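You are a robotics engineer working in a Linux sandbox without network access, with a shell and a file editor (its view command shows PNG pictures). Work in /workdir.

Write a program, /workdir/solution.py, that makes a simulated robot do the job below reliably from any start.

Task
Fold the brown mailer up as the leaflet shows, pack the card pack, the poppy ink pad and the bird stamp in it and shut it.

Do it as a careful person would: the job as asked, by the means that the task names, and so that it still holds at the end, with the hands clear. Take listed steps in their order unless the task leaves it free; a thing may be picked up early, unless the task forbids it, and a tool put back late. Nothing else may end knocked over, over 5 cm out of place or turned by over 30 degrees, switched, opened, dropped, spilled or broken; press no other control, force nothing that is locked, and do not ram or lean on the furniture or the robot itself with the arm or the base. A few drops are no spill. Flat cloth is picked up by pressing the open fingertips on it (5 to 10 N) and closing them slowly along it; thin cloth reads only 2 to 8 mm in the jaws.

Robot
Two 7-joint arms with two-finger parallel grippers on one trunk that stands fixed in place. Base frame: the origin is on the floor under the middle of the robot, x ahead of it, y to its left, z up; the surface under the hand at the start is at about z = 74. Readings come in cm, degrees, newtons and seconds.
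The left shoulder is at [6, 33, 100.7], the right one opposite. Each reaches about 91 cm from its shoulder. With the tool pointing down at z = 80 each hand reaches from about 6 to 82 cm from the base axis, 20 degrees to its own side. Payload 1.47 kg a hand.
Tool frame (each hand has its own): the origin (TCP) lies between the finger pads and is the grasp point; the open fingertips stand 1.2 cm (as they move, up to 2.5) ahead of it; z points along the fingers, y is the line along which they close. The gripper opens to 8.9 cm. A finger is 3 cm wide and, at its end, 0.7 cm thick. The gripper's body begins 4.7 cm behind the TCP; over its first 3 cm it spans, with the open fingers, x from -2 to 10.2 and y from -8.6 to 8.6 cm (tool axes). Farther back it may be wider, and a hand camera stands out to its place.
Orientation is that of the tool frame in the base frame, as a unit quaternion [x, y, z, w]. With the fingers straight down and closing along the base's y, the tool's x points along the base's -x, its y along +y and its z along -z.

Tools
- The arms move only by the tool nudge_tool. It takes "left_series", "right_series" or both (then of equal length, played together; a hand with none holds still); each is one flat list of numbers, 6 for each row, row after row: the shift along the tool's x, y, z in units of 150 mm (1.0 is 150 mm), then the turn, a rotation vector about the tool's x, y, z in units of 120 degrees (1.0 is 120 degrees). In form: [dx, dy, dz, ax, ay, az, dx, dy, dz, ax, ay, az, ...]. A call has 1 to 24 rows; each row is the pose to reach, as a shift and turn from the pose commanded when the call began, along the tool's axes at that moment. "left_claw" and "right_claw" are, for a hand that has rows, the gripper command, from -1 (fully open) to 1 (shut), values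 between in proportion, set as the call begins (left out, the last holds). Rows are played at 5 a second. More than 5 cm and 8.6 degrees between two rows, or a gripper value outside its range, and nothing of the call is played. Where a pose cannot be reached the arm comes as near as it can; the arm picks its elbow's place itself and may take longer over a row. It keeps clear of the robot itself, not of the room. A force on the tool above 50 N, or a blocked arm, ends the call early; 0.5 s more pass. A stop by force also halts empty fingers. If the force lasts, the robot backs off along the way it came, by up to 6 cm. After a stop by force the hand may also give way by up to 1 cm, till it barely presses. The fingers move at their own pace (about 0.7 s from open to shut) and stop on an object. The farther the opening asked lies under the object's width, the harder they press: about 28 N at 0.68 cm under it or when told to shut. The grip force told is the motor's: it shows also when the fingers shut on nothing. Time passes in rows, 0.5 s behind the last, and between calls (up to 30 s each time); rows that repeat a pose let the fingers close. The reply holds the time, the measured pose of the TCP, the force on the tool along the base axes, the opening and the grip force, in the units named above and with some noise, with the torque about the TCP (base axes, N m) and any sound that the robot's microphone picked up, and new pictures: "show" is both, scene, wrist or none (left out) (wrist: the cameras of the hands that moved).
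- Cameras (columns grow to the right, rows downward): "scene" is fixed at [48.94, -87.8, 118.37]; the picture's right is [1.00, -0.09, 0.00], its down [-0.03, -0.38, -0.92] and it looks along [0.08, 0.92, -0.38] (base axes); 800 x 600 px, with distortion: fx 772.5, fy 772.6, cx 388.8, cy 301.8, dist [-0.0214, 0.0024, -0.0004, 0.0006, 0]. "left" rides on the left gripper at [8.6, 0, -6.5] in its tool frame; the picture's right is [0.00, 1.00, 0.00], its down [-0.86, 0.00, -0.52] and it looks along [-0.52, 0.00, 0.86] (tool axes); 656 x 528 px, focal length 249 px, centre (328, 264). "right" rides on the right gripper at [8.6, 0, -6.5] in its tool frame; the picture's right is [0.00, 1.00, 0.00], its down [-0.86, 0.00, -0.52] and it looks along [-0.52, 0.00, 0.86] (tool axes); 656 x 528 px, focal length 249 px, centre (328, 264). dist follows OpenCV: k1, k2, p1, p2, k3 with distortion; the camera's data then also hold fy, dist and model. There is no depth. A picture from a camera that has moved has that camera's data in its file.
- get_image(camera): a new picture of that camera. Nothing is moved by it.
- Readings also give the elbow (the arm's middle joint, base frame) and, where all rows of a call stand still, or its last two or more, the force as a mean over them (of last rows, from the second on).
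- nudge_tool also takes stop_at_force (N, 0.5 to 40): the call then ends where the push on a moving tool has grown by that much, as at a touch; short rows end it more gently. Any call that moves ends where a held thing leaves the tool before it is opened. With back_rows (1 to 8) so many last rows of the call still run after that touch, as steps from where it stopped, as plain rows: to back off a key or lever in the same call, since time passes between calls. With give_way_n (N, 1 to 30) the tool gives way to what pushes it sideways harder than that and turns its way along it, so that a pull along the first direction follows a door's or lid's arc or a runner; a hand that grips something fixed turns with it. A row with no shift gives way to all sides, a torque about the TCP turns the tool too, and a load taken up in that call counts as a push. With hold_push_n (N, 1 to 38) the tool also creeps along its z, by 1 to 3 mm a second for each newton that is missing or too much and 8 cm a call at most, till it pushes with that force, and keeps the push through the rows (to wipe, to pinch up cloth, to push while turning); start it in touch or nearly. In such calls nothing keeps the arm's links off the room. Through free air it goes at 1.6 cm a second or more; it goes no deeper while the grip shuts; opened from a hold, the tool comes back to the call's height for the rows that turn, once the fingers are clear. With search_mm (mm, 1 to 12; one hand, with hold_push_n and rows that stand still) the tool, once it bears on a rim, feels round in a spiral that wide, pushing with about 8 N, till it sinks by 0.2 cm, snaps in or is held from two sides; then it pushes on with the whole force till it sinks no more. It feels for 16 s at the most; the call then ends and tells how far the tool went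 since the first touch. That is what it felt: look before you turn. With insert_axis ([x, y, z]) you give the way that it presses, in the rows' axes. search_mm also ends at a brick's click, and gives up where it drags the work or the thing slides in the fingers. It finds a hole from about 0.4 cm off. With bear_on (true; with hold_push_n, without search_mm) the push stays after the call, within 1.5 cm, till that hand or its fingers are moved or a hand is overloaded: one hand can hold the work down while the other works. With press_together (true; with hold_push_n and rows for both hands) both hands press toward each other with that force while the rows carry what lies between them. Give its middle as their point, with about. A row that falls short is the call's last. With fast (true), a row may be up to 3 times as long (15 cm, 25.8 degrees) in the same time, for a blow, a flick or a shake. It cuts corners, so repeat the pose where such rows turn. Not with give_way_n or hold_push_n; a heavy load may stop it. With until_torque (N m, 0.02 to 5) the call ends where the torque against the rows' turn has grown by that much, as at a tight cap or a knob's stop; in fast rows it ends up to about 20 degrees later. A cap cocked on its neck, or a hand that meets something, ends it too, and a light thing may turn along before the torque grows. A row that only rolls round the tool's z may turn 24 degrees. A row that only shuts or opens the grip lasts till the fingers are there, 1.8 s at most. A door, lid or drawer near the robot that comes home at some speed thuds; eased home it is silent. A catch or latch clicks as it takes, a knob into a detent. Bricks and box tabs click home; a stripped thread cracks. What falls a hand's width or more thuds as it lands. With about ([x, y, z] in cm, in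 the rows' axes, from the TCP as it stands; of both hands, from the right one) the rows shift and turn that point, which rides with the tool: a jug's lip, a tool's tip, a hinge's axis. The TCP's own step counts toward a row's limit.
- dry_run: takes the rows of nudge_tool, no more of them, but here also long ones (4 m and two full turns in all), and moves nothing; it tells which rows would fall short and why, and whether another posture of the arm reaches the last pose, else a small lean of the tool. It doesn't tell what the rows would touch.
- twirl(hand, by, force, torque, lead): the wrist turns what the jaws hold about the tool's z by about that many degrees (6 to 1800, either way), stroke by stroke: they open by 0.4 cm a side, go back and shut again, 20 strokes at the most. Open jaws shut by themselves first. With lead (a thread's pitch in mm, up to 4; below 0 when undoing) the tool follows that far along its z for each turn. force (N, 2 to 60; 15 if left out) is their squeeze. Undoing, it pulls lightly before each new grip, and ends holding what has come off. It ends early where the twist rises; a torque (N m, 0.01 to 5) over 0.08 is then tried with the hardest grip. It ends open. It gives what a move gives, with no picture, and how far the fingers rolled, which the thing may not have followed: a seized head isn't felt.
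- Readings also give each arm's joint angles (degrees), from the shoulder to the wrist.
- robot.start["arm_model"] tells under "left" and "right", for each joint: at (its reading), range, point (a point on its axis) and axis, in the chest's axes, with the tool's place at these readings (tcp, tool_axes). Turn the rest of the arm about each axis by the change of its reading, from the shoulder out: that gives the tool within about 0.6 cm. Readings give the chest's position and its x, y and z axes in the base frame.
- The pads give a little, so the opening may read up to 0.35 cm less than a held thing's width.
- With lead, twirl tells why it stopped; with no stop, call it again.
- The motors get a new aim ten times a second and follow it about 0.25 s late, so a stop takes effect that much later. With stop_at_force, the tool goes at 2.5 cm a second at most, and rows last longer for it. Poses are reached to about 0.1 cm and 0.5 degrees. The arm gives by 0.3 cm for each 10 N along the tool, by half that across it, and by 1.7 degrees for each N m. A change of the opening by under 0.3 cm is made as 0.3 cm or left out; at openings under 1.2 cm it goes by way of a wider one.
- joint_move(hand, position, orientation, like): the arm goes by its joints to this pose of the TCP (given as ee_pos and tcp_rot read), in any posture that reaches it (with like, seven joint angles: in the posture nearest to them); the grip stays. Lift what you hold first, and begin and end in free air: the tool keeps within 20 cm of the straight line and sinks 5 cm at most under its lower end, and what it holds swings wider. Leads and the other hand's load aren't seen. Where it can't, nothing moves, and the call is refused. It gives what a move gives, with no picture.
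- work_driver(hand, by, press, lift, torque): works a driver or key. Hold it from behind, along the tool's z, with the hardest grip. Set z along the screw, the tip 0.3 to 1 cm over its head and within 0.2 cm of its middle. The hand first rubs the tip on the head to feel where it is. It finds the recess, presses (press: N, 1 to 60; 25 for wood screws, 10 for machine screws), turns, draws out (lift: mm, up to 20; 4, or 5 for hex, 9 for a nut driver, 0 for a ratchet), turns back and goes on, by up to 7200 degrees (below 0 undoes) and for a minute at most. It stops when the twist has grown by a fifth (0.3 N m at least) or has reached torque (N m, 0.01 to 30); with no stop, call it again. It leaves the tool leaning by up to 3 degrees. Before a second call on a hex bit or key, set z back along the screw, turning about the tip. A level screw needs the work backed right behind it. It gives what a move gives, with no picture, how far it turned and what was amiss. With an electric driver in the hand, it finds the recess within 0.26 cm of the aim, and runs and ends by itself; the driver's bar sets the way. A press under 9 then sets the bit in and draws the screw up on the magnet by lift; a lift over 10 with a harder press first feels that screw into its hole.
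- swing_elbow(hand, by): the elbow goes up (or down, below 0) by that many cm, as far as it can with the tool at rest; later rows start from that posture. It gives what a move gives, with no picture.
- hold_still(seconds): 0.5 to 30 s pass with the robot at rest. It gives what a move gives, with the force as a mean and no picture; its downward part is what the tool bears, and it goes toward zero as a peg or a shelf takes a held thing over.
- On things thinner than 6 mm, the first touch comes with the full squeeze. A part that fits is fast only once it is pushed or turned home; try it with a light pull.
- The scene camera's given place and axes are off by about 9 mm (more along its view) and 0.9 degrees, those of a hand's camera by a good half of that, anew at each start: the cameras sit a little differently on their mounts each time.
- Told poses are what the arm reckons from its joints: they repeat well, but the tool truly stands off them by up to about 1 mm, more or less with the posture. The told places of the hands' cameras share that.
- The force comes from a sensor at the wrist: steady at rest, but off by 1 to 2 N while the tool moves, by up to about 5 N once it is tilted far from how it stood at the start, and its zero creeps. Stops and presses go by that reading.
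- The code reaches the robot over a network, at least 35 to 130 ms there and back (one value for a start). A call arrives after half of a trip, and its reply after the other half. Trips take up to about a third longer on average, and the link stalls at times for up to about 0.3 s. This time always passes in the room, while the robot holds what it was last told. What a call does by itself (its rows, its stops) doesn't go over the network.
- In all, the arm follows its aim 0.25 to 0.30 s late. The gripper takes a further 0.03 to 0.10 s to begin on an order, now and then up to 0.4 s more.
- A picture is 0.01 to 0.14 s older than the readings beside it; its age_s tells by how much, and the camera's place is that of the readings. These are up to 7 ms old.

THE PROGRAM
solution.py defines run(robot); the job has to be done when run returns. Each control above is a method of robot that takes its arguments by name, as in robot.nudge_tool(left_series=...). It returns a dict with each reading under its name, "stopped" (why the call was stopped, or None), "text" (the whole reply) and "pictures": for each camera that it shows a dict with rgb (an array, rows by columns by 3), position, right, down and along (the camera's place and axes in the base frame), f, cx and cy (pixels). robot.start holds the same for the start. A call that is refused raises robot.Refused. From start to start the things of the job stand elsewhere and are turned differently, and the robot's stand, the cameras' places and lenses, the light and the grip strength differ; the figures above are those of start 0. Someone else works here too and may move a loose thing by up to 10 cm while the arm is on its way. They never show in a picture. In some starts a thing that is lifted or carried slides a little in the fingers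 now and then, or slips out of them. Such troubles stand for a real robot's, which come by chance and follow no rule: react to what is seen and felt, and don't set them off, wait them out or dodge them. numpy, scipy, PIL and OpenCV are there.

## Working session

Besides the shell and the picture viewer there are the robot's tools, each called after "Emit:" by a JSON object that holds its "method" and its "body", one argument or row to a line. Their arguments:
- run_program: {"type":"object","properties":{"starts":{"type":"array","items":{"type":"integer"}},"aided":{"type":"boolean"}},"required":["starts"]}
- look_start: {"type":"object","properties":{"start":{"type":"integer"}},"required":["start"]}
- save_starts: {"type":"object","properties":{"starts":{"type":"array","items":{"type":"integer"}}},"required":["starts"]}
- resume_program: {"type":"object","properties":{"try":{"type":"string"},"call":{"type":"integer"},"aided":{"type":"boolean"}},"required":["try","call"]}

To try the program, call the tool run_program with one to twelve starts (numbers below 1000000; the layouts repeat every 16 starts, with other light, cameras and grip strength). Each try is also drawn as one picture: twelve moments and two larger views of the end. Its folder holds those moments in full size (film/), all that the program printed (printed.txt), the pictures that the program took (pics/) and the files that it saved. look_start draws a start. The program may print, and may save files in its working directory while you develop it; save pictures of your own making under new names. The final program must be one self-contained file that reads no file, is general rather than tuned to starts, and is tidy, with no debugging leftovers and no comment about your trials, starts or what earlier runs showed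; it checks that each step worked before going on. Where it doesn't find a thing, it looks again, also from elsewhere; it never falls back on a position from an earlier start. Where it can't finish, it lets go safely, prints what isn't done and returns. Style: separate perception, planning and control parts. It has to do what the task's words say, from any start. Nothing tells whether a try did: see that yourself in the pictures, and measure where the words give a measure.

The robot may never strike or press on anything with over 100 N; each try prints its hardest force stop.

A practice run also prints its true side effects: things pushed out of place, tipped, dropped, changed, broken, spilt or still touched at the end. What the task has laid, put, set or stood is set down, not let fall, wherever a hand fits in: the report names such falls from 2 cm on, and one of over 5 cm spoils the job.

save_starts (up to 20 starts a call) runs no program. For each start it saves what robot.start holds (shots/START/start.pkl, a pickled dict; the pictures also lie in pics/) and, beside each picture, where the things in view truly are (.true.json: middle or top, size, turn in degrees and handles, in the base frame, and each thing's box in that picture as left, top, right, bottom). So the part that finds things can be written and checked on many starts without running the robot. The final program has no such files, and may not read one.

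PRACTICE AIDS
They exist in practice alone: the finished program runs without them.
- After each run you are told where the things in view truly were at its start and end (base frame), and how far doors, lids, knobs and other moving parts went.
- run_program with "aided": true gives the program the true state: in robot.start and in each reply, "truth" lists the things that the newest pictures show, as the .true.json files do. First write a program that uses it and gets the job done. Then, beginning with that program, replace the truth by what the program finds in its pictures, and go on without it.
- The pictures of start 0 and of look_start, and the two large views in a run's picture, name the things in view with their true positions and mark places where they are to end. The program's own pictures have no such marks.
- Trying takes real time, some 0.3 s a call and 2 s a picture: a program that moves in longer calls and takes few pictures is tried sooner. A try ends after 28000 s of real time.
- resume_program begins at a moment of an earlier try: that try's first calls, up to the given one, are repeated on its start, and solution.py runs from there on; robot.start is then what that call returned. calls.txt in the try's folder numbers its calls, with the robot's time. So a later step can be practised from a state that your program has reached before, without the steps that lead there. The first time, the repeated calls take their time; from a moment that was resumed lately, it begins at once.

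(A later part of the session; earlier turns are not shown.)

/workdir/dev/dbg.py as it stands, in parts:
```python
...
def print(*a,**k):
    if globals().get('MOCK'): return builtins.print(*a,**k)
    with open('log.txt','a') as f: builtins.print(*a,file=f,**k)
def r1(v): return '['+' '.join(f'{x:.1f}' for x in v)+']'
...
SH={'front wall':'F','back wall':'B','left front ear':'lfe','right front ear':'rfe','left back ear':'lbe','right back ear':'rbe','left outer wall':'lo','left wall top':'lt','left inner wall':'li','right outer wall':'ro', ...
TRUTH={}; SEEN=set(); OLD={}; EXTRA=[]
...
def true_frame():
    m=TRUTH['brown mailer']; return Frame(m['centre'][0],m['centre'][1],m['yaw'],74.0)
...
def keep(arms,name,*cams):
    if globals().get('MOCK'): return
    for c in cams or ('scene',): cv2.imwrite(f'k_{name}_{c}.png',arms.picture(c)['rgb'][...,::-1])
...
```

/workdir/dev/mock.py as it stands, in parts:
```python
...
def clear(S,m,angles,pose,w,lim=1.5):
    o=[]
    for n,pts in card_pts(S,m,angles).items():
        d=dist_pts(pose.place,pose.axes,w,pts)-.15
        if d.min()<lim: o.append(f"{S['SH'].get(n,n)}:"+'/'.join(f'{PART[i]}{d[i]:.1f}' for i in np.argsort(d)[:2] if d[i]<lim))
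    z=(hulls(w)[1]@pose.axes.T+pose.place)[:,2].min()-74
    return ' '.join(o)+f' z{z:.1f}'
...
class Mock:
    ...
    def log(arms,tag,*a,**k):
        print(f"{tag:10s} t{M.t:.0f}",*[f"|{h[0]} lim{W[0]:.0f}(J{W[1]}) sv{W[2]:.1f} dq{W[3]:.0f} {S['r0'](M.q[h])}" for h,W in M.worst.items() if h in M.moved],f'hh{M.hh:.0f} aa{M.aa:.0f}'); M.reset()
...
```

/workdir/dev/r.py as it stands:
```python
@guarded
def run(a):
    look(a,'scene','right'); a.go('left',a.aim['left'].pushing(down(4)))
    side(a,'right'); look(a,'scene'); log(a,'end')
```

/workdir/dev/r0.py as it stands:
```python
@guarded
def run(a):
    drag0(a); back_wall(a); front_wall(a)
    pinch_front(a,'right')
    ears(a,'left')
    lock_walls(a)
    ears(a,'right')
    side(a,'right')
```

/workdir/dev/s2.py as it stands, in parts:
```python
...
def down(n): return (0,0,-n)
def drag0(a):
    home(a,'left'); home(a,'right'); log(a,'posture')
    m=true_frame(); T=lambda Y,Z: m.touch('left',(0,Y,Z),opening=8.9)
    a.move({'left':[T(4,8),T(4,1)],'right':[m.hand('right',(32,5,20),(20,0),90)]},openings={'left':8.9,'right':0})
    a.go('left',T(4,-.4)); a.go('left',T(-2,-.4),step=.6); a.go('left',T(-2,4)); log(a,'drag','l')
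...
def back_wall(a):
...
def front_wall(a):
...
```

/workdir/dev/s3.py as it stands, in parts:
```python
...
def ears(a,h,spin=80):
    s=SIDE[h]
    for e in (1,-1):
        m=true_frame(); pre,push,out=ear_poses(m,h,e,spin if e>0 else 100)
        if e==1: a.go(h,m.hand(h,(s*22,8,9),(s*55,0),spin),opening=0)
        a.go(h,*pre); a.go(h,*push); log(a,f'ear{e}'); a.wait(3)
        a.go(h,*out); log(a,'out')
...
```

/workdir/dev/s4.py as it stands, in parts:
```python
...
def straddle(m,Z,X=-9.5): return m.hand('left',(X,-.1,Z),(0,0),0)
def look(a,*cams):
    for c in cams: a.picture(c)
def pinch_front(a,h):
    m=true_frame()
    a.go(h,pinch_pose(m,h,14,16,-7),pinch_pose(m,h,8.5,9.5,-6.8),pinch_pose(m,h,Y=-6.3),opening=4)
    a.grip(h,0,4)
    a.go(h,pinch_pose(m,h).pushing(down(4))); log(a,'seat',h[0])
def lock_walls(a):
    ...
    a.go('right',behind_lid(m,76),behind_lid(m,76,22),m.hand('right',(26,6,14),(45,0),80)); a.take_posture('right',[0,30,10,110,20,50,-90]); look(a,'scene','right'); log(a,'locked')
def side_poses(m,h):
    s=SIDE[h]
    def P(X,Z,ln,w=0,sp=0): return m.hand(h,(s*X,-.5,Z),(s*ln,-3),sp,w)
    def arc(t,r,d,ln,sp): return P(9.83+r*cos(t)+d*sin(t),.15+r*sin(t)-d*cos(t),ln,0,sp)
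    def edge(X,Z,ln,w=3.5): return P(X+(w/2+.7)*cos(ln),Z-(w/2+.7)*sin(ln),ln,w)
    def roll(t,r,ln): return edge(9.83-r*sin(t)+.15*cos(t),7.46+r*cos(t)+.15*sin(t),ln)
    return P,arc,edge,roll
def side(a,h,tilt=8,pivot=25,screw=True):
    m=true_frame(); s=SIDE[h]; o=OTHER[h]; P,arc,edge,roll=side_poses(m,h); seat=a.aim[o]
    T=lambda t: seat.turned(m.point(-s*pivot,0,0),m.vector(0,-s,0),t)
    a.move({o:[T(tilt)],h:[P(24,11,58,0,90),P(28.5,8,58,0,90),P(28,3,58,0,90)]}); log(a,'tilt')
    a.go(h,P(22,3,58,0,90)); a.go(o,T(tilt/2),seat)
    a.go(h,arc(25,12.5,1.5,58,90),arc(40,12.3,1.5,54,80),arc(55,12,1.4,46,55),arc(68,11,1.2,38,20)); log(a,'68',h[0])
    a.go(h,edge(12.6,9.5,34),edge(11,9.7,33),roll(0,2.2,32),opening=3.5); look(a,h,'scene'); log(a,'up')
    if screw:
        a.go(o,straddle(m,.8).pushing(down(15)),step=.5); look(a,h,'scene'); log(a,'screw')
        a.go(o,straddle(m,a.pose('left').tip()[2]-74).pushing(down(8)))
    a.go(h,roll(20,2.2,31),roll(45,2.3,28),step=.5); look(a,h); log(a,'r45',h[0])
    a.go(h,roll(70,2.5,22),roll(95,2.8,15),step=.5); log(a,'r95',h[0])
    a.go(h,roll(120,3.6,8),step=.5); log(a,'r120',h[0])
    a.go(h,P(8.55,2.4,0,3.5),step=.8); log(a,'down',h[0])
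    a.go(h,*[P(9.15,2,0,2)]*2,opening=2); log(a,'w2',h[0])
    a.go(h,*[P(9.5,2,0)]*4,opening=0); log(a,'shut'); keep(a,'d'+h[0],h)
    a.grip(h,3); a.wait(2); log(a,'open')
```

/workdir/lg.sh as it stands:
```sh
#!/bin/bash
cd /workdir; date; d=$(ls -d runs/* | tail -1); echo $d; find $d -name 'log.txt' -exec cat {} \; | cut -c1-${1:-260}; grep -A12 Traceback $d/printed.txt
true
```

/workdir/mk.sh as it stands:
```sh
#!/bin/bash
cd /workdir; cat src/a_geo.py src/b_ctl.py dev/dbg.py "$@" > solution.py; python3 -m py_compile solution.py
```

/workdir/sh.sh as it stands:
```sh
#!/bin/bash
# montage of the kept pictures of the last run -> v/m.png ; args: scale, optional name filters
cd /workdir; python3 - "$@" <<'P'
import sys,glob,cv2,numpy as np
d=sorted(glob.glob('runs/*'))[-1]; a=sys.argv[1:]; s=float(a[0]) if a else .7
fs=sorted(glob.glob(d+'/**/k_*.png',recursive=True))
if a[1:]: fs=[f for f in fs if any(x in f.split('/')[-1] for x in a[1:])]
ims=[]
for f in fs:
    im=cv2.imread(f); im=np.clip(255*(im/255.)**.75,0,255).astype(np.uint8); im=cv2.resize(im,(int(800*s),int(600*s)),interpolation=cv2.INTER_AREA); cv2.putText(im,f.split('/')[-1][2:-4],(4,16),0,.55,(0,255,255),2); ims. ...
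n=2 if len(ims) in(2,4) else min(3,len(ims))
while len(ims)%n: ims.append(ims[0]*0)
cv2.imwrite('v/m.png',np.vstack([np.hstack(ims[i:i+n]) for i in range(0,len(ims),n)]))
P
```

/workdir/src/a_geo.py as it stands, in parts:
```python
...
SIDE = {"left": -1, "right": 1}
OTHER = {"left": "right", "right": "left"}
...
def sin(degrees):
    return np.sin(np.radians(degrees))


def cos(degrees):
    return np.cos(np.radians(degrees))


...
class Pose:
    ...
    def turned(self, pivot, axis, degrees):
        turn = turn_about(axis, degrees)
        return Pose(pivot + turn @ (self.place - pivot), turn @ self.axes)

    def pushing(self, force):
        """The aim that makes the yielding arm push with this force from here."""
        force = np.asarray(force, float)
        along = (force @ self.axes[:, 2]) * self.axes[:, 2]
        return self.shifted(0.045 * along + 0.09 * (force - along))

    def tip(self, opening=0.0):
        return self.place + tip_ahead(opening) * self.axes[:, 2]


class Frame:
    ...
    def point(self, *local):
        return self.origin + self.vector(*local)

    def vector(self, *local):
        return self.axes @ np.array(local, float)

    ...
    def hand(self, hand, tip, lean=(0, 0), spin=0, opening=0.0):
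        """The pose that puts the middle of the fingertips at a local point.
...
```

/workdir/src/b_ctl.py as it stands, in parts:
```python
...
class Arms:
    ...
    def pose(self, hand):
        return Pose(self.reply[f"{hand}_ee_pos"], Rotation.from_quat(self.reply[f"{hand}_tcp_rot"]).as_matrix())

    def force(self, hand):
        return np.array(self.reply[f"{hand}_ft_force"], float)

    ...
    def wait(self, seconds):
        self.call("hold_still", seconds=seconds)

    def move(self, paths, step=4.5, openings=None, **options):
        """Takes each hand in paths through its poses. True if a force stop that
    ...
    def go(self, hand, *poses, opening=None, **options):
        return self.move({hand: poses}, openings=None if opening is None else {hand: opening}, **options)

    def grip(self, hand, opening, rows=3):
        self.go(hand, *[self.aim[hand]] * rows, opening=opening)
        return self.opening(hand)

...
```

Emit:
{"method": "resume_program", "body": {
  "try": "030_start15",
  "call": 82,
  "aided": true
}}

```text
start 15: the program ran to its end; ended at 205 s after 25 calls; force stops 0; side effects: order box left front ear is still touched; order box left back ear is still touched; order box right side is still touched; order box right inner is still touched; picture: runs/033_start15/film.png
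truly, at the start (base frame, cm): brown mailer middle [53.7, 23.5, 74.1], turned -89.0 degrees; card pack middle [70.5, -16.4, 75.2], turned -80.0 degrees; brown mailer inside top [54.1, 23.5, 74.3], turned -89.0 degrees; poppy ink pad middle [61.6, -17.6, 75.2], turned -87.0 degrees; bird stamp middle [53.2, -18.7, 75.3], turned -77.0 degrees; brown mailer front wall middle [44.0, 23.3, 74.1], turned to 0.0 degrees (shut 90.0, open 0.0); brown mailer left front ear middle [43.9, 35.6, 74.1], turned to -0.0 degrees (shut 90.0, open 0.0); brown mailer left outer wall middle [53.5, 37.0, 74.1], turned to 0.0 degrees (shut 90.0, open 0.0); brown mailer right front ear middle [44.2, 11.1, 74.1], turned to -0.0 degrees (shut 90.0, open 0.0); brown mailer left wall top middle [53.5, 40.9, 74.1], turned to 0.0 degrees (shut 90.0, open 0.0); brown mailer right outer wall middle [53.9, 10.0, 74.1], turned to 0.0 degrees (shut 90.0, open 0.0); brown mailer back wall middle [63.5, 23.6, 74.1], turned to -0.0 degrees (shut 90.0, open 0.0); order tray middle [62.1, -17.5, 74.6], turned -83.0 degrees; brown mailer left inner wall middle [53.4, 44.9, 74.1], turned to 0.0 degrees (shut 90.0, open 0.0); brown mailer left back ear middle [63.2, 35.9, 74.1], turned to 0.0 degrees (shut 90.0, open 0.0); brown mailer right inner wall middle [54.0, 2.1, 74.1], turned to 0.0 degrees (shut 90.0, open 0.0)
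truly, at the end (base frame, cm): brown mailer middle [47.6, 24.5, 74.1], turned -91.0 degrees; card pack middle [70.5, -16.4, 75.2], turned -80.0 degrees; brown mailer inside top [48.0, 24.5, 74.3], turned -91.0 degrees; poppy ink pad middle [61.6, -17.6, 75.2], turned -87.0 degrees; bird stamp middle [53.2, -18.7, 75.3], turned -77.0 degrees; brown mailer right outer wall middle [47.5, 14.5, 77.8], turned to 86.2 degrees (shut 90.0, open 0.0); brown mailer right wall top middle [47.5, 14.6, 81.5], turned to 89.8 degrees (shut 90.0, open 0.0); brown mailer right inner wall middle [47.5, 18.3, 80.4], turned to 21.8 degrees (shut 90.0, open 0.0); brown mailer left front ear middle [44.4, 34.1, 77.7], turned to 90.3 degrees (shut 90.0, open 0.0); brown mailer right front ear middle [44.1, 15.1, 77.7], turned to 89.3 degrees (shut 90.0, open 0.0); brown mailer left back ear middle [51.1, 34.0, 77.6], turned to 90.2 degrees (shut 90.0, open 0.0); brown mailer right back ear middle [50.8, 15.0, 77.6], turned to 89.4 degrees (shut 90.0, open 0.0); brown mailer left outer wall middle [47.8, 38.0, 74.2], turned to 0.5 degrees (shut 90.0, open 0.0); brown mailer left wall top middle [47.9, 42.0, 74.2], turned to 0.7 degrees (shut 90.0, open 0.0); brown mailer right lid wing middle [53.6, 13.0, 87.5], turned to -1.5 degrees (shut 90.0, open 0.0); brown mailer front wall middle [41.5, 24.6, 77.8], turned to 89.8 degrees (shut 90.0, open 0.0)
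truly, parts that move: brown mailer front wall turns from 90 (shut) to 0 (open) degrees: 0 at the start, 0 to 90.4 on the way, 89.8 at the end; brown mailer left front ear turns from 90 (shut) to 0 (open) degrees: -0 at the start, -0 to 90.3 on the way, 90.3 at the end; brown mailer left outer wall turns from 90 (shut) to 0 (open) degrees: 0 at the start, 0 to 0.7 on the way, 0.5 at the end; brown mailer right front ear turns from 90 (shut) to 0 (open) degrees: -0 at the start, -0 to 89.6 on the way, 89.3 at the end; brown mailer left wall top turns from 90 (shut) to 0 (open) degrees: 0 at the start, 0 to 0.7 on the way, 0.7 at the end; brown mailer right outer wall turns from 90 (shut) to 0 (open) degrees: 0 at the start, -0.2 to 90 on the way, 86.2 at the end; brown mailer back wall turns from 90 (shut) to 0 (open) degrees: -0 at the start, -0 to 85.1 on the way, 85.1 at the end; brown mailer left inner wall turns from 90 (shut) to 0 (open) degrees: 0 at the start, 0 to 0 on the way, 0 at the end
```

```bash
cd /workdir && ./lg.sh 300; ./sh.sh .7
```

```text
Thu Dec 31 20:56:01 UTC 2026
runs/033_start15
tilt #4 t180 |l[-9.6 -0.2 3.6] F[0.3 0.2 -0.9] w0.31 |r[28.2 -1.0 3.0] F[-0.1 0.4 -0.5] | lfe=90 lbe=90 F=82 B=85 rw=6 c=(47.5,24.6,77.4,-90.0,7)
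68 #7 t184 |r[15.1 -0.4 9.8] F[0.8 0.2 -0.1] | ri=5 rt=6 ro=64 rfe=84 rbe=86 c=(47.4,24.4,74.2,-91.0,0)
up #10 t186 |l[-9.4 -0.2 1.5] F[-0.2 -0.3 2.6] w0.31 |r[12.1 -0.7 8.3] F[1.0 -0.0 -0.8] w3.47 | ro=88 rfe=89 rbe=89 c=(47.4,24.4,74.2,-90.0,0)
screw #13 t187 |l[-9.4 -0.2 0.8] F[-0.0 -5.0 14.9] w0.31 |r[12.2 -0.5 8.3] F[1.4 0.6 -0.6] w3.47 | F=90 rw=-7 c=(47.5,24.4,74.2,-91.0,0)
r45 #16 t190 |r[10.6 -0.6 8.4] F[3.5 -0.6 4.7] w3.55 | ri=12 rt=14 ro=90 c=(47.6,24.5,74.1,-91.0,0)
r95 #17 t191 |r[9.3 -0.5 7.4] F[0.2 0.9 6.5] w3.74 | rw=-5 ri=15 rt=41
r120 #18 t192 |r[9.0 -0.5 6.1] F[-0.5 0.3 7.3] w3.86 | rt=51
down #19 t194 |r[8.8 -0.4 3.3] F[6.0 -0.8 12.6] w4.17 | rw=-2 ri=30 rt=76
w2 #20 t195 |r[8.8 -0.4 3.3] F[-3.0 2.4 13.1] w4.21 | 
shut #21 t196 |l[-9.4 -0.2 0.8] F[-0.6 -3.0 8.7] w0.31 |r[9.1 -0.4 3.1] F[-2.4 1.5 11.6] w4.13 | ri=25 rt=89 ro=86
open #24 t205 |l[-9.4 -0.2 0.8] F[-0.7 -2.8 8.7] w0.31 |r[9.1 -0.4 3.2] F[1.0 0.3 0.9] w4.02 | ri=22
end #25 t205 |l[-9.4 -0.2 0.8] F[-0.7 -2.8 8.7] w0.31 |r[9.1 -0.4 3.2] F[1.0 0.3 0.9] w4.02 | 
```

View /workdir/v/m.png

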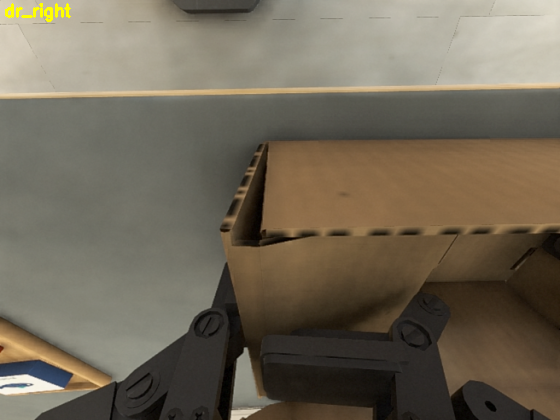

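```bash
cd /workdir && ls runs/033*/pics | tail; python3 - <<'P'
import cv2,glob,numpy as np
fs=sorted(glob.glob('runs/033*/pics/*right.png'))[-4:]
cv2.imwrite('v/a.png',np.hstack([cv2.imread(f)[60:,90:570] for f in fs]))
P
```

```text
123_right.json
123_right.png
124_scene.json
124_scene.png
127_right.json
127_right.png
133_right.json
133_right.png
137_scene.json
137_scene.png
```

View /workdir/v/a.png

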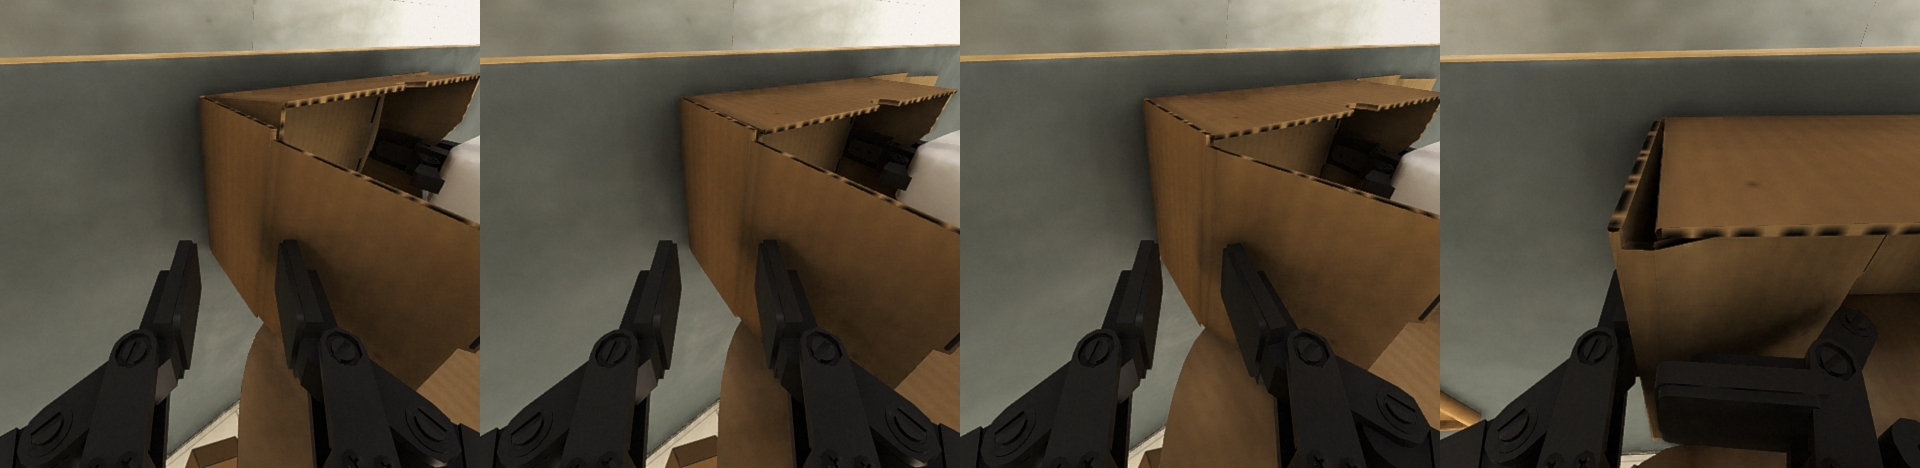

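```bash
cd /workdir
python3 - <<'P'
s=open('dev/s4.py').read()
s=s[:s.index("def side_poses(")]
s+='''def side_poses(m,h):
    s=SIDE[h]
    def P(X,Z,ln,w=0,sp=0): return m.hand(h,(s*X,-.5,Z),(s*ln,-3),sp,w)
    def arc(t,r,d,ln,sp): return P(9.83+r*cos(t)+d*sin(t),.15+r*sin(t)-d*cos(t),ln,0,sp)
    def inner(X,Z,ln,w,sp=0): return P(X+w/2*cos(ln),Z-w/2*sin(ln),ln,w,sp)
    def outer(X,Z,ln,w): return P(X-w/2*cos(ln),Z+w/2*sin(ln),ln,w)
    def roll(t,r,ln,sp=0,F=5):
        d=.15+.7*abs(sin(90-t-ln))
        return P(9.83-r*sin(t)+d*cos(t),7.46+r*cos(t)+d*sin(t),ln,0,sp).pushing(m.vector(-s*cos(t),0,-sin(t))*F)
    return P,arc,inner,outer,roll
def side(a,h,tilt=8,pivot=25,screw=True):
    m=true_frame(); s=SIDE[h]; o=OTHER[h]; P,arc,inner,outer,roll=side_poses(m,h); seat=a.aim[o]
    T=lambda t: seat.turned(m.point(-s*pivot,0,0),m.vector(0,-s,0),t)
    a.move({o:[T(tilt)],h:[P(24,11,58,0,90),P(28.5,8,58,0,90),P(28,3,58,0,90)]},openings={h:0}); log(a,'tilt')
    a.go(h,P(22,3,58,0,90)); a.go(o,T(tilt/2),seat)
    a.go(h,arc(25,12.5,1.5,58,90),arc(40,12.3,1.5,54,80),arc(55,11.5,1.4,46,60),arc(70,10.3,1.2,36,35),roll(0,2.1,30,15,0)); look(a,h,'scene'); log(a,'up')
    if screw:
        a.go(o,straddle(m,.8).pushing(down(14)),step=.5); look(a,h,'scene'); log(a,'screw')
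        a.go(o,straddle(m,a.pose('left').tip()[2]-74).pushing(down(8)))
    a.go(h,roll(20,2.1,29,10),roll(45,2.1,26,5),step=.6); look(a,h); log(a,'r45',h[0])
    a.go(h,roll(70,2.3,16),roll(90,2.6,5),roll(108,2.8,0),step=.6); log(a,'r108',h[0])
    a.go(h,roll(60,3,10,0,0),P(11,12,20,0,10),P(17,12,25,0,15)); log(a,'off',h[0])
    a.go(h,inner(15.5,12,26,6,15),inner(15.5,12,26,6,15),inner(11,11,26,6,10),inner(7,9.8,24,6,0),opening=6); log(a,'again',h[0])
    a.go(h,outer(10.6,6.2,18,6),outer(10.3,5.5,15,6),step=1); look(a,h); log(a,'r95',h[0])
    a.go(h,outer(10.2,3,15,6),step=1); log(a,'r120',h[0])
    a.go(h,outer(10.15,2.6,8,4),opening=4); log(a,'w4',h[0])
    a.go(h,outer(10.1,2.2,3,2.3),opening=2.3); log(a,'w2',h[0])
    a.go(h,*[P(9.5,2,0)]*4,opening=0); log(a,'shut'); keep(a,'d'+h[0],h)
    a.grip(h,3); a.wait(2); log(a,'open')
'''
open('dev/s4.py','w').write(s)
P
./mk.sh dev/s2.py dev/s3.py dev/s4.py dev/r0.py;  python3 dev/mock.py 47.4 24.5 -90 | tail -13 | cut -c1-140; ./mk.sh dev/s2.py dev/s3.py dev/s4.py dev/r.py
```

```text
tilt       t153 |l lim34(J7) sv12.1 dq7 [91 -64 -93 134 -66 65 -141] |r lim21(J7) sv7.7 dq7 [-18 29 36 132 84 39 -154] hh23 aa39
up         t158 |l lim38(J7) sv12.0 dq4 [98 -60 -96 135 -71 65 -134] |r lim20(J7) sv5.7 dq7 [22 25 25 115 26 21 -145] hh14 aa20
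screw      t159 |l lim42(J7) sv12.0 dq1 [99 -60 -99 135 -73 64 -133] hh14 aa20
r45        t161 |l lim42(J7) sv11.9 dq1 [99 -61 -100 134 -74 63 -133] |r lim30(J7) sv7.2 dq3 [28 28 21 109 16 24 -144] hh11 aa17
r108       t163 |r lim35(J7) sv7.9 dq7 [48 41 5 81 -7 56 -124] hh6 aa8
off        t165 |r lim29(J7) sv7.6 dq8 [23 15 18 121 26 29 -146] hh7 aa9
again      t167 |r lim24(J7) sv7.2 dq5 [31 27 17 110 17 25 -149] hh10 aa17
r95        t168 |r lim29(J7) sv8.7 dq4 [42 34 8 99 6 34 -136] hh7 aa13
r120       t170 |r lim38(J7) sv9.7 dq1 [42 37 8 99 6 31 -137] hh7 aa13
w4         t170 |r lim43(J7) sv9.4 dq8 [46 39 4 94 1 39 -132] hh8 aa12
w2         t171 |r lim46(J7) sv9.0 dq6 [49 41 2 91 -2 45 -129] hh8 aa11
shut       t173 |r lim48(J7) sv8.7 dq3 [50 42 0 89 -3 48 -127] hh8 aa10
open       t176 |r lim48(J7) sv8.7 dq0 [50 42 0 89 -3 48 -127] hh8 aa10
```

Emit:
{"method": "resume_program", "body": {
  "try": "030_start15",
  "call": 82,
  "aided": true
}}

```text
start 15: the program ran to its end; ended at 205 s after 28 calls; force stops 0; side effects: order box left front ear is still touched; order box left back ear is still touched; order box right inner is still touched; picture: runs/034_start15/film.png
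truly, at the start (base frame, cm): brown mailer middle [53.7, 23.5, 74.1], turned -89.0 degrees; card pack middle [70.5, -16.4, 75.2], turned -80.0 degrees; brown mailer inside top [54.1, 23.5, 74.3], turned -89.0 degrees; poppy ink pad middle [61.6, -17.6, 75.2], turned -87.0 degrees; bird stamp middle [53.2, -18.7, 75.3], turned -77.0 degrees; brown mailer front wall middle [44.0, 23.3, 74.1], turned to 0.0 degrees (shut 90.0, open 0.0); brown mailer left front ear middle [43.9, 35.6, 74.1], turned to -0.0 degrees (shut 90.0, open 0.0); brown mailer left outer wall middle [53.5, 37.0, 74.1], turned to 0.0 degrees (shut 90.0, open 0.0); brown mailer right front ear middle [44.2, 11.1, 74.1], turned to -0.0 degrees (shut 90.0, open 0.0); brown mailer left wall top middle [53.5, 40.9, 74.1], turned to 0.0 degrees (shut 90.0, open 0.0); brown mailer right outer wall middle [53.9, 10.0, 74.1], turned to 0.0 degrees (shut 90.0, open 0.0); brown mailer back wall middle [63.5, 23.6, 74.1], turned to -0.0 degrees (shut 90.0, open 0.0); order tray middle [62.1, -17.5, 74.6], turned -83.0 degrees; brown mailer left inner wall middle [53.4, 44.9, 74.1], turned to 0.0 degrees (shut 90.0, open 0.0); brown mailer left back ear middle [63.2, 35.9, 74.1], turned to 0.0 degrees (shut 90.0, open 0.0); brown mailer right inner wall middle [54.0, 2.1, 74.1], turned to 0.0 degrees (shut 90.0, open 0.0)
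truly, at the end (base frame, cm): brown mailer middle [47.7, 24.5, 74.1], turned -91.0 degrees; card pack middle [70.5, -16.4, 75.2], turned -80.0 degrees; brown mailer inside top [48.1, 24.5, 74.3], turned -91.0 degrees; poppy ink pad middle [61.6, -17.6, 75.2], turned -87.0 degrees; bird stamp middle [53.2, -18.7, 75.3], turned -77.0 degrees; brown mailer right outer wall middle [47.6, 14.6, 77.8], turned to 89.3 degrees (shut 90.0, open 0.0); brown mailer right inner wall middle [47.6, 16.0, 78.2], turned to 102.7 degrees (shut 90.0, open 0.0); brown mailer right front ear middle [44.2, 15.0, 77.7], turned to 89.5 degrees (shut 90.0, open 0.0); brown mailer right wall top middle [47.6, 14.9, 81.6], turned to 65.6 degrees (shut 90.0, open 0.0); brown mailer left front ear middle [44.4, 34.0, 77.7], turned to 90.2 degrees (shut 90.0, open 0.0); brown mailer left back ear middle [51.1, 34.0, 77.6], turned to 90.1 degrees (shut 90.0, open 0.0); brown mailer right back ear middle [50.9, 15.0, 77.6], turned to 89.5 degrees (shut 90.0, open 0.0); brown mailer left outer wall middle [47.9, 38.0, 74.2], turned to 0.5 degrees (shut 90.0, open 0.0); brown mailer left wall top middle [47.9, 42.0, 74.2], turned to 0.7 degrees (shut 90.0, open 0.0); brown mailer front wall middle [41.5, 24.6, 77.8], turned to 90.1 degrees (shut 90.0, open 0.0); brown mailer back wall middle [53.8, 24.4, 77.8], turned to 91.2 degrees (shut 90.0, open 0.0)
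truly, parts that move: brown mailer front wall turns from 90 (shut) to 0 (open) degrees: 0 at the start, 0 to 90.5 on the way, 90.1 at the end; brown mailer left front ear turns from 90 (shut) to 0 (open) degrees: -0 at the start, -0 to 90.9 on the way, 90.2 at the end; brown mailer left outer wall turns from 90 (shut) to 0 (open) degrees: 0 at the start, 0 to 0.7 on the way, 0.5 at the end; brown mailer right front ear turns from 90 (shut) to 0 (open) degrees: -0 at the start, -0 to 90 on the way, 89.5 at the end; brown mailer left wall top turns from 90 (shut) to 0 (open) degrees: 0 at the start, 0 to 0.7 on the way, 0.7 at the end; brown mailer right outer wall turns from 90 (shut) to 0 (open) degrees: 0 at the start, -0.2 to 90.3 on the way, 89.3 at the end; brown mailer back wall turns from 90 (shut) to 0 (open) degrees: -0 at the start, -0 to 91.3 on the way, 91.2 at the end; brown mailer left inner wall turns from 90 (shut) to 0 (open) degrees: 0 at the start, 0 to 0 on the way, 0 at the end
```

```bash
cd /workdir && ./lg.sh 300; ./sh.sh .7
```

```text
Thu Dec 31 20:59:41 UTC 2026
runs/034_start15
tilt #4 t180 |l[-9.6 -0.2 3.6] F[0.3 0.2 -0.9] w0.31 |r[28.2 -1.0 3.0] F[-0.1 0.4 -0.5] | lfe=90 lbe=90 F=82 B=85 rw=6 c=(47.5,24.6,77.4,-90.0,7)
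up #9 t185 |l[-9.4 -0.2 1.5] F[-0.4 -0.5 2.8] w0.31 |r[10.7 -0.6 9.4] F[0.7 0.2 -0.5] | ri=4 rt=4 ro=89 rfe=89 rbe=89 c=(47.4,24.4,74.2,-90.0,0)
screw #12 t186 |l[-9.4 -0.2 0.8] F[-0.0 -5.5 14.5] w0.31 |r[10.7 -0.6 9.5] F[0.8 0.7 -0.7] | F=90 rw=-8 c=(47.5,24.4,74.2,-91.0,0)
r45 #15 t188 |r[9.0 -0.4 9.2] F[6.1 -0.4 3.6] | rw=-6 ri=14 rt=24 c=(47.6,24.6,74.1,-91.0,0)
r108 #16 t190 |r[7.5 -0.4 7.5] F[2.2 0.0 9.5] | lid=-2 rw=-2 ri=36 rt=68 c=(47.6,24.7,74.1,-91.0,0)
off #17 t192 |r[17.2 -0.7 11.9] F[-0.3 -0.2 -0.2] | B=91 ri=15 rt=40 c=(47.6,24.6,74.1,-91.0,0)
again #18 t194 |r[10.0 -0.6 8.5] F[0.4 0.3 0.3] w6.01 | ri=18
r95 #20 t196 |r[7.6 -0.7 6.3] F[1.0 -0.4 2.4] w6.04 | ri=34 rt=66
r120 #21 t197 |r[7.5 -0.6 3.9] F[-0.2 -0.1 1.7] w6.04 | ri=58
w4 #22 t198 |r[8.4 -0.8 2.8] F[-1.3 -0.0 0.0] w4.1 | ri=81 rt=68 c=(47.7,24.5,74.1,-91.0,0)
w2 #23 t199 |r[9.1 -0.7 2.3] F[-1.7 0.6 -0.2] w2.26 | ri=100
shut #24 t201 |l[-9.4 -0.3 0.8] F[-0.5 -0.7 7.5] w0.31 |r[9.5 -0.7 2.2] F[-3.0 0.2 3.2] w0.94 | ri=111
open #27 t205 |l[-9.4 -0.3 0.8] F[-0.4 -0.6 7.4] w0.31 |r[9.5 -0.8 2.2] F[-0.9 0.2 0.6] w3.04 | ri=103 rt=66
end #28 t205 |l[-9.4 -0.3 0.8] F[-0.4 -0.6 7.4] w0.31 |r[9.5 -0.8 2.2] F[-0.9 0.2 0.6] w3.04 | 
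```

```bash
cd /workdir && python3 - <<'P'
import cv2,glob,numpy as np
fs=[glob.glob(f'runs/{r}*/k_d*right.png')[0] for r in ('034','028')]
ims=[cv2.resize(np.clip(255*(cv2.imread(f)[130:430,250:450]/255.)**.7,0,255).astype(np.uint8),None,fx=3,fy=3,interpolation=cv2.INTER_CUBIC) for f in fs]
cv2.imwrite('v/a.png',np.hstack(ims))
P
tail -30 runs/034*/calls.txt | tr '\n' ';'
```

```text
81 176.6 s get_image;82 176.6 s get_image;83 176.7 s get_image;84 176.8 s get_image;85 177.5 s nudge_tool;86 179.5 s nudge_tool;87 180.5 s nudge_tool;88 181.4 s nudge_tool;89 184.7 s nudge_tool;90 184.8 s get_image;91 184.8 s get_image;92 186.0 s nudge_tool;93 186.1 s get_image;94 186.2 s get_image;95 186.9 s nudge_tool;96 188.5 s nudge_tool;97 188.6 s get_image;98 190.5 s nudge_tool;99 192.3 s nudge_tool;100 194.2 s nudge_tool;101 195.6 s nudge_tool;102 195.6 s get_image;103 196.8 s nudge_tool;104 198.1 s nudge_tool;105 199.4 s nudge_tool;106 200.8 s nudge_tool;107 200.8 s get_image;108 202.8 s nudge_tool;109 205.4 s hold_still;110 205.4 s get_image;
```

View /workdir/v/a.png

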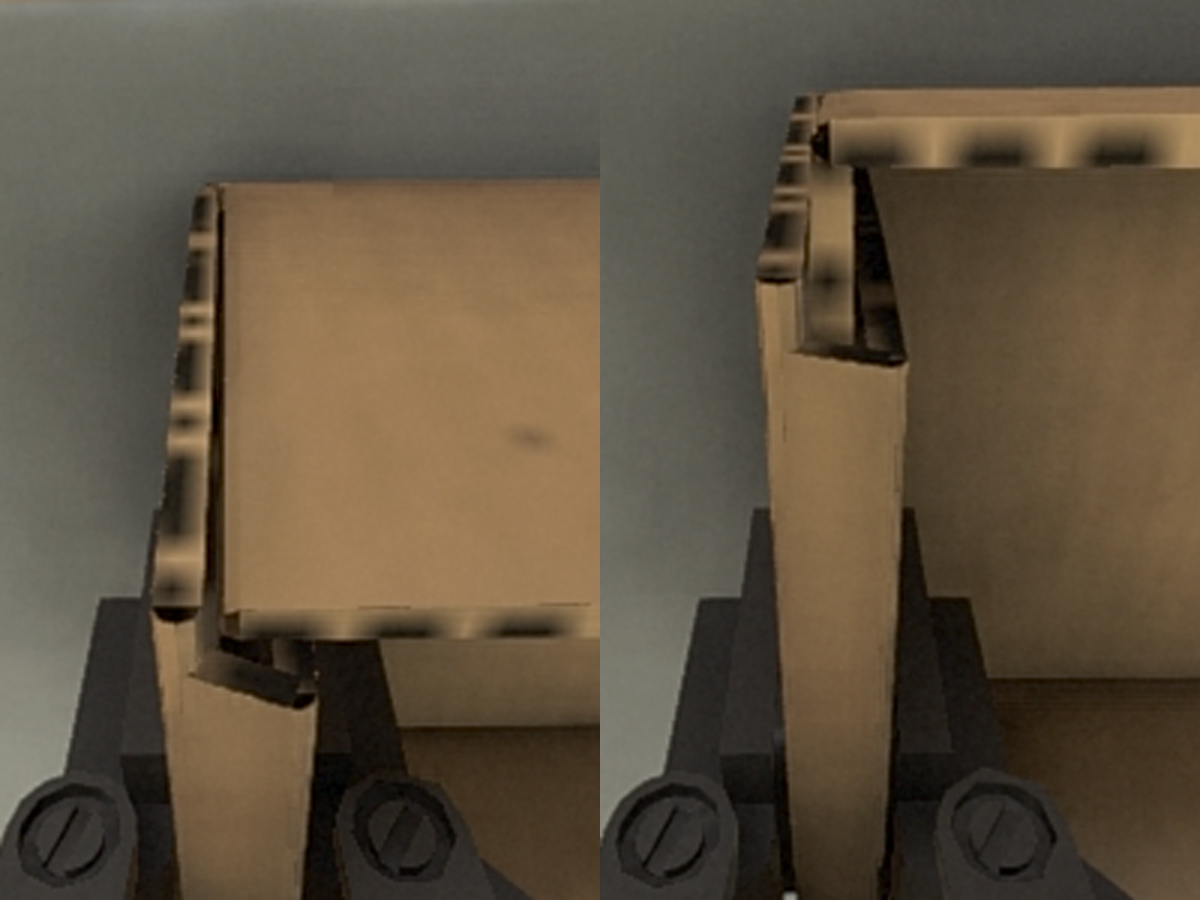

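```bash
cd /workdir && cat > dev/r.py <<'P'
@guarded
def run(a):
    look(a,'scene','right'); m=true_frame(); h='right'; o='left'; P,arc,inner,outer,roll=side_poses(m,h)
    def T(tag):
        look(a,'right','scene','left'); print(tag,round(a.pose(o).tip()[2]-74,2),r1(a.force(h)@m.axes),{SH[k]:TRUTH[k]['now'] for k in ('front wall','back wall','right outer wall','right wall top','right inner wall','right back ear','right front ear','lid') if k in SEEN},*EXTRA); EXTRA.clear()
    a.go(o,a.aim[o].pushing(down(3)))
    a.go(h,roll(20,2.1,29,10),roll(45,2.1,26,5),roll(70,2.3,16),step=.8)
    for k in range(5):
        a.go(h,roll(90,2.6,5),roll(112,2.8,0),step=.8); T('press')
        a.go(h,roll(75,2.6,8,0,0),step=1.5)
        z=a.pose(o).tip()[2]-74
        a.go(o,straddle(m,z-.15).pushing(down(9+k)),step=.5); z=a.pose(o).tip()[2]-74; a.go(o,straddle(m,z).pushing(down(3)))
P
./mk.sh dev/s2.py dev/s3.py dev/s4.py dev/r.py
```

```text
(no output)
```

Emit:
{"method": "resume_program", "body": {
  "try": "034_start15",
  "call": 91,
  "aided": true
}}

```text
start 15: the program ran to its end; ended at 210 s after 39 calls; force stops 0; side effects: order box left front ear is still touched; order box left back ear is still touched; picture: runs/035_start15/film.png
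truly, at the start (base frame, cm): brown mailer middle [53.7, 23.5, 74.1], turned -89.0 degrees; card pack middle [70.5, -16.4, 75.2], turned -80.0 degrees; brown mailer inside top [54.1, 23.5, 74.3], turned -89.0 degrees; poppy ink pad middle [61.6, -17.6, 75.2], turned -87.0 degrees; bird stamp middle [53.2, -18.7, 75.3], turned -77.0 degrees; brown mailer front wall middle [44.0, 23.3, 74.1], turned to 0.0 degrees (shut 90.0, open 0.0); brown mailer left front ear middle [43.9, 35.6, 74.1], turned to -0.0 degrees (shut 90.0, open 0.0); brown mailer left outer wall middle [53.5, 37.0, 74.1], turned to 0.0 degrees (shut 90.0, open 0.0); brown mailer right front ear middle [44.2, 11.1, 74.1], turned to -0.0 degrees (shut 90.0, open 0.0); brown mailer left wall top middle [53.5, 40.9, 74.1], turned to 0.0 degrees (shut 90.0, open 0.0); brown mailer right outer wall middle [53.9, 10.0, 74.1], turned to 0.0 degrees (shut 90.0, open 0.0); brown mailer back wall middle [63.5, 23.6, 74.1], turned to -0.0 degrees (shut 90.0, open 0.0); order tray middle [62.1, -17.5, 74.6], turned -83.0 degrees; brown mailer left inner wall middle [53.4, 44.9, 74.1], turned to 0.0 degrees (shut 90.0, open 0.0); brown mailer left back ear middle [63.2, 35.9, 74.1], turned to 0.0 degrees (shut 90.0, open 0.0); brown mailer right inner wall middle [54.0, 2.1, 74.1], turned to 0.0 degrees (shut 90.0, open 0.0)
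truly, at the end (base frame, cm): brown mailer middle [47.5, 24.4, 74.1], turned -91.0 degrees; card pack middle [70.5, -16.4, 75.2], turned -80.0 degrees; poppy ink pad middle [61.6, -17.6, 75.2], turned -87.0 degrees; bird stamp middle [53.2, -18.7, 75.3], turned -77.0 degrees; brown mailer right inner wall middle [47.4, 18.1, 82.0], turned to 11.2 degrees (shut 90.0, open 0.0); brown mailer left front ear middle [44.3, 34.0, 77.7], turned to 90.0 degrees (shut 90.0, open 0.0); brown mailer left back ear middle [51.0, 33.9, 77.6], turned to 89.9 degrees (shut 90.0, open 0.0); brown mailer right wall top middle [47.3, 14.2, 81.5], turned to 78.1 degrees (shut 90.0, open 0.0); brown mailer left outer wall middle [47.8, 37.9, 74.2], turned to 0.5 degrees (shut 90.0, open 0.0); brown mailer right outer wall middle [47.3, 14.2, 77.8], turned to 84.2 degrees (shut 90.0, open 0.0); brown mailer right front ear middle [44.0, 15.0, 77.7], turned to 89.2 degrees (shut 90.0, open 0.0); brown mailer right lid wing middle [53.3, 12.9, 87.5], turned to -1.0 degrees (shut 90.0, open 0.0); brown mailer left wall top middle [47.8, 41.9, 74.2], turned to 0.7 degrees (shut 90.0, open 0.0); brown mailer lid middle [53.5, 24.3, 87.4], turned to -1.0 degrees (shut 90.0, open 0.0); brown mailer front wall middle [41.4, 24.6, 77.8], turned to 90.2 degrees (shut 90.0, open 0.0); brown mailer back wall middle [53.6, 24.3, 77.8], turned to 91.4 degrees (shut 90.0, open 0.0)
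truly, parts that move: brown mailer front wall turns from 90 (shut) to 0 (open) degrees: 0 at the start, 0 to 90.2 on the way, 90.2 at the end; brown mailer left front ear turns from 90 (shut) to 0 (open) degrees: -0 at the start, -0 to 90.7 on the way, 90 at the end; brown mailer left outer wall turns from 90 (shut) to 0 (open) degrees: 0 at the start, 0 to 0.7 on the way, 0.5 at the end; brown mailer right front ear turns from 90 (shut) to 0 (open) degrees: -0 at the start, -0 to 94.1 on the way, 89.2 at the end; brown mailer left wall top turns from 90 (shut) to 0 (open) degrees: 0 at the start, 0 to 0.7 on the way, 0.7 at the end; brown mailer right outer wall turns from 90 (shut) to 0 (open) degrees: 0 at the start, -0.2 to 90.8 on the way, 84.2 at the end; brown mailer back wall turns from 90 (shut) to 0 (open) degrees: -0 at the start, -0 to 91.4 on the way, 91.4 at the end; brown mailer left inner wall turns from 90 (shut) to 0 (open) degrees: 0 at the start, 0 to 0 on the way, 0 at the end
```

```bash
cd /workdir && ./lg.sh 300
```

```text
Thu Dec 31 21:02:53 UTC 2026
runs/035_start15
press 1.53 [1.8 -0.1 7.8] {'F': 83.0, 'ro': 90.5, 'rt': 81.3, 'ri': 21.9, 'rbe': 92.2, 'rfe': 92.9}
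press 1.21 [-0.2 -0.7 4.2] {'F': 86.0, 'ro': 90.3, 'rt': 99.0, 'ri': 14.9, 'rbe': 89.9, 'rfe': 89.9}
press 0.93 [0.4 -0.3 4.9] {'F': 89.0, 'B': 91.1, 'ro': 87.5, 'rt': 93.9, 'ri': 16.7, 'rfe': 89.4, 'lid': 0.3}
press 0.9 [-0.3 0.7 4.9] {'F': 89.3, 'B': 91.1, 'ro': 86.2, 'rt': 91.1, 'ri': 18.4, 'rfe': 89.3, 'lid': -0.5}
press 0.87 [1.0 -0.8 5.7] {'F': 89.6, 'B': 91.1, 'ro': 85.4, 'rt': 89.2, 'ri': 21.1, 'rfe': 89.2, 'lid': -0.9}
```

```bash
cd /workdir && python3 - <<'P'
s=open('dev/s4.py').read()
s=s.replace("""        a.go(o,straddle(m,.8).pushing(down(14)),step=.5); look(a,h,'scene'); log(a,'screw')
        a.go(o,straddle(m,a.pose('left').tip()[2]-74).pushing(down(8)))
""","""        z=a.pose(o).tip()[2]-74
        a.go(o,straddle(m,z-.2).pushing(down(9)),step=.5); look(a,h,'scene'); log(a,'screw')
        a.go(o,straddle(m,a.pose('left').tip()[2]-74).pushing(down(3)))
""")
s=s.replace("def side(a,h,tilt=8,pivot=25,screw=True):","def side_up(a,h,tilt=8,pivot=25):").replace("    if screw:\n","def side_roll(a,h,screw):\n    m=true_frame(); s=SIDE[h]; o=OTHER[h]; P,arc,inner,outer,roll=side_poses(m,h)\n    if screw:\n")
s+='''def swap_to_left(a):
    m=true_frame(); P=side_poses(m,'right')[0]
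    a.grip('right',0,4); a.go('right',P(9.5,2).pushing(down(4)) if 0 else P(9.5,2,0).pushing(down(4)))
    a.grip('left',3); look(a,'scene','right'); log(a,'released'); a.go('left',straddle(m,10),m.hand('left',(-16,0,15),(-15,0),20),m.hand('left',(-22,0,14),(-30,0),80))
'''
open('dev/s4.py','w').write(s)
P
cat > dev/r0.py <<'P'
@guarded
def run(a):
    drag0(a); back_wall(a); front_wall(a)
    pinch_front(a,'right')
    ears(a,'left')
    lock_walls(a)
    side_up(a,'right'); side_roll(a,'right',True); swap_to_left(a); side_up(a,'left',10,9.98); side_roll(a,'left',False)
P
cat > dev/r.py <<'P'
@guarded
def run(a):
    look(a,'scene','right'); a.go('left',a.aim['left'].pushing(down(3)))
    side_roll(a,'right',True); swap_to_left(a); side_up(a,'left',10,9.98); side_roll(a,'left',False)
    m=true_frame(); a.go('left',m.hand('left',(-9.5,0,10)),m.hand('left',(-16,-2,18),(-15,0),30)); keep(a,'e','scene','left'); log(a,'free')
P
./mk.sh dev/s2.py dev/s3.py dev/s4.py dev/r0.py;  python3 dev/mock.py 47.4 24.5 -90 | tail -13 | cut -c1-140; ./mk.sh dev/s2.py dev/s3.py dev/s4.py dev/r.py
```

```text
released   t161 |l lim42(J7) sv12.0 dq0 [98 -60 -98 135 -72 64 -133] |r lim46(J7) sv8.7 dq0 [53 42 -3 89 -0 48 -129] hh8 aa10
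tilt       t167 |l lim35(J2) sv9.6 dq5 [82 -81 -108 94 -24 83 -111] |r lim38(J7) sv9.4 dq7 [47 37 1 100 6 34 -137] hh8 aa10
up         t172 |l lim33(J7) sv10.2 dq6 [78 -76 -87 133 -52 66 -142] |r lim42(J7) sv8.7 dq7 [53 42 -4 89 0 48 -130] hh8 aa20
r45        t174 |l lim29(J7) sv12.3 dq1 [81 -75 -86 135 -56 65 -146] hh8 aa17
r108       t176 |l lim30(J7) sv12.0 dq4 [94 -59 -86 137 -68 68 -131] hh6 aa8
off        t178 |l lim28(J7) sv12.2 dq4 [75 -74 -83 127 -50 74 -147] hh7 aa10
again      t180 |l lim25(J7) sv12.3 dq3 [81 -76 -87 135 -58 67 -150] hh10 aa18
r95        t181 |l lim27(J7) sv12.3 dq3 [87 -70 -89 137 -65 64 -141] hh6 aa13
r120       t182 |l lim34(J7) sv12.1 dq1 [88 -71 -93 138 -69 61 -140] hh6 aa13
w4         t183 |l lim39(J7) sv12.1 dq4 [91 -66 -93 138 -72 63 -136] hh7 aa11
w2         t184 |l lim42(J7) sv12.1 dq3 [93 -63 -94 138 -74 64 -133] hh9 aa10
shut       t185 |l lim43(J4) sv12.1 dq2 [94 -62 -94 138 -75 65 -132] hh8 aa10
open       t188 |l lim43(J4) sv12.1 dq0 [94 -62 -94 138 -75 65 -132] hh8 aa10
```

Emit:
{"method": "resume_program", "body": {
  "try": "034_start15",
  "call": 91,
  "aided": true
}}

```text
start 15: the program ran to its end; ended at 240 s after 50 calls; force stops 0; side effects: order box right side is still touched; order box right inner is still touched; picture: runs/036_start15/film.png
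truly, at the start (base frame, cm): brown mailer middle [53.7, 23.5, 74.1], turned -89.0 degrees; card pack middle [70.5, -16.4, 75.2], turned -80.0 degrees; brown mailer inside top [54.1, 23.5, 74.3], turned -89.0 degrees; poppy ink pad middle [61.6, -17.6, 75.2], turned -87.0 degrees; bird stamp middle [53.2, -18.7, 75.3], turned -77.0 degrees; brown mailer front wall middle [44.0, 23.3, 74.1], turned to 0.0 degrees (shut 90.0, open 0.0); brown mailer left front ear middle [43.9, 35.6, 74.1], turned to -0.0 degrees (shut 90.0, open 0.0); brown mailer left outer wall middle [53.5, 37.0, 74.1], turned to 0.0 degrees (shut 90.0, open 0.0); brown mailer right front ear middle [44.2, 11.1, 74.1], turned to -0.0 degrees (shut 90.0, open 0.0); brown mailer left wall top middle [53.5, 40.9, 74.1], turned to 0.0 degrees (shut 90.0, open 0.0); brown mailer right outer wall middle [53.9, 10.0, 74.1], turned to 0.0 degrees (shut 90.0, open 0.0); brown mailer back wall middle [63.5, 23.6, 74.1], turned to -0.0 degrees (shut 90.0, open 0.0); order tray middle [62.1, -17.5, 74.6], turned -83.0 degrees; brown mailer left inner wall middle [53.4, 44.9, 74.1], turned to 0.0 degrees (shut 90.0, open 0.0); brown mailer left back ear middle [63.2, 35.9, 74.1], turned to 0.0 degrees (shut 90.0, open 0.0); brown mailer right inner wall middle [54.0, 2.1, 74.1], turned to 0.0 degrees (shut 90.0, open 0.0)
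truly, at the end (base frame, cm): brown mailer middle [48.2, 24.5, 74.2], turned -91.0 degrees; card pack middle [70.5, -16.4, 75.2], turned -80.0 degrees; brown mailer inside top [48.6, 24.5, 74.3], turned -91.0 degrees; poppy ink pad middle [61.6, -17.6, 75.2], turned -87.0 degrees; bird stamp middle [53.2, -18.7, 75.3], turned -77.0 degrees; brown mailer right inner wall middle [47.9, 15.3, 78.0], turned to 103.7 degrees (shut 90.0, open 0.0); brown mailer right outer wall middle [47.9, 14.7, 77.8], turned to 89.8 degrees (shut 90.0, open 0.0); brown mailer right wall top middle [47.9, 15.0, 81.5], turned to 76.6 degrees (shut 90.0, open 0.0); brown mailer right front ear middle [44.2, 15.1, 77.9], turned to 89.6 degrees (shut 90.0, open 0.0); brown mailer right back ear middle [51.4, 14.9, 77.8], turned to 89.6 degrees (shut 90.0, open 0.0); brown mailer front wall middle [41.7, 24.7, 77.8], turned to 84.4 degrees (shut 90.0, open 0.0); brown mailer right lid wing middle [54.3, 12.9, 87.5], turned to 5.1 degrees (shut 90.0, open 0.0); brown mailer back wall middle [54.5, 24.4, 77.8], turned to 87.6 degrees (shut 90.0, open 0.0); brown mailer left lid wing middle [55.1, 35.8, 87.5], turned to -0.0 degrees (shut 90.0, open 0.0); brown mailer lid middle [54.8, 24.3, 87.5], turned to 0.2 degrees (shut 90.0, open 0.0); brown mailer left front ear middle [44.7, 34.4, 78.0], turned to 84.2 degrees (shut 90.0, open 0.0)
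truly, parts that move: brown mailer front wall turns from 90 (shut) to 0 (open) degrees: 0 at the start, 0 to 87.1 on the way, 84.4 at the end; brown mailer left front ear turns from 90 (shut) to 0 (open) degrees: -0 at the start, -0 to 90.7 on the way, 84.2 at the end; brown mailer left outer wall turns from 90 (shut) to 0 (open) degrees: 0 at the start, -18.7 to 0.6 on the way, -0.4 at the end; brown mailer right front ear turns from 90 (shut) to 0 (open) degrees: -0 at the start, -0 to 90.1 on the way, 89.6 at the end; brown mailer left wall top turns from 90 (shut) to 0 (open) degrees: 0 at the start, 0 to 13.9 on the way, 0.4 at the end; brown mailer right outer wall turns from 90 (shut) to 0 (open) degrees: 0 at the start, 0 to 90.4 on the way, 89.8 at the end; brown mailer back wall turns from 90 (shut) to 0 (open) degrees: -0 at the start, -0 to 89.3 on the way, 87.6 at the end; brown mailer left inner wall turns from 90 (shut) to 0 (open) degrees: 0 at the start, 0 to 34.2 on the way, 34.2 at the end
```

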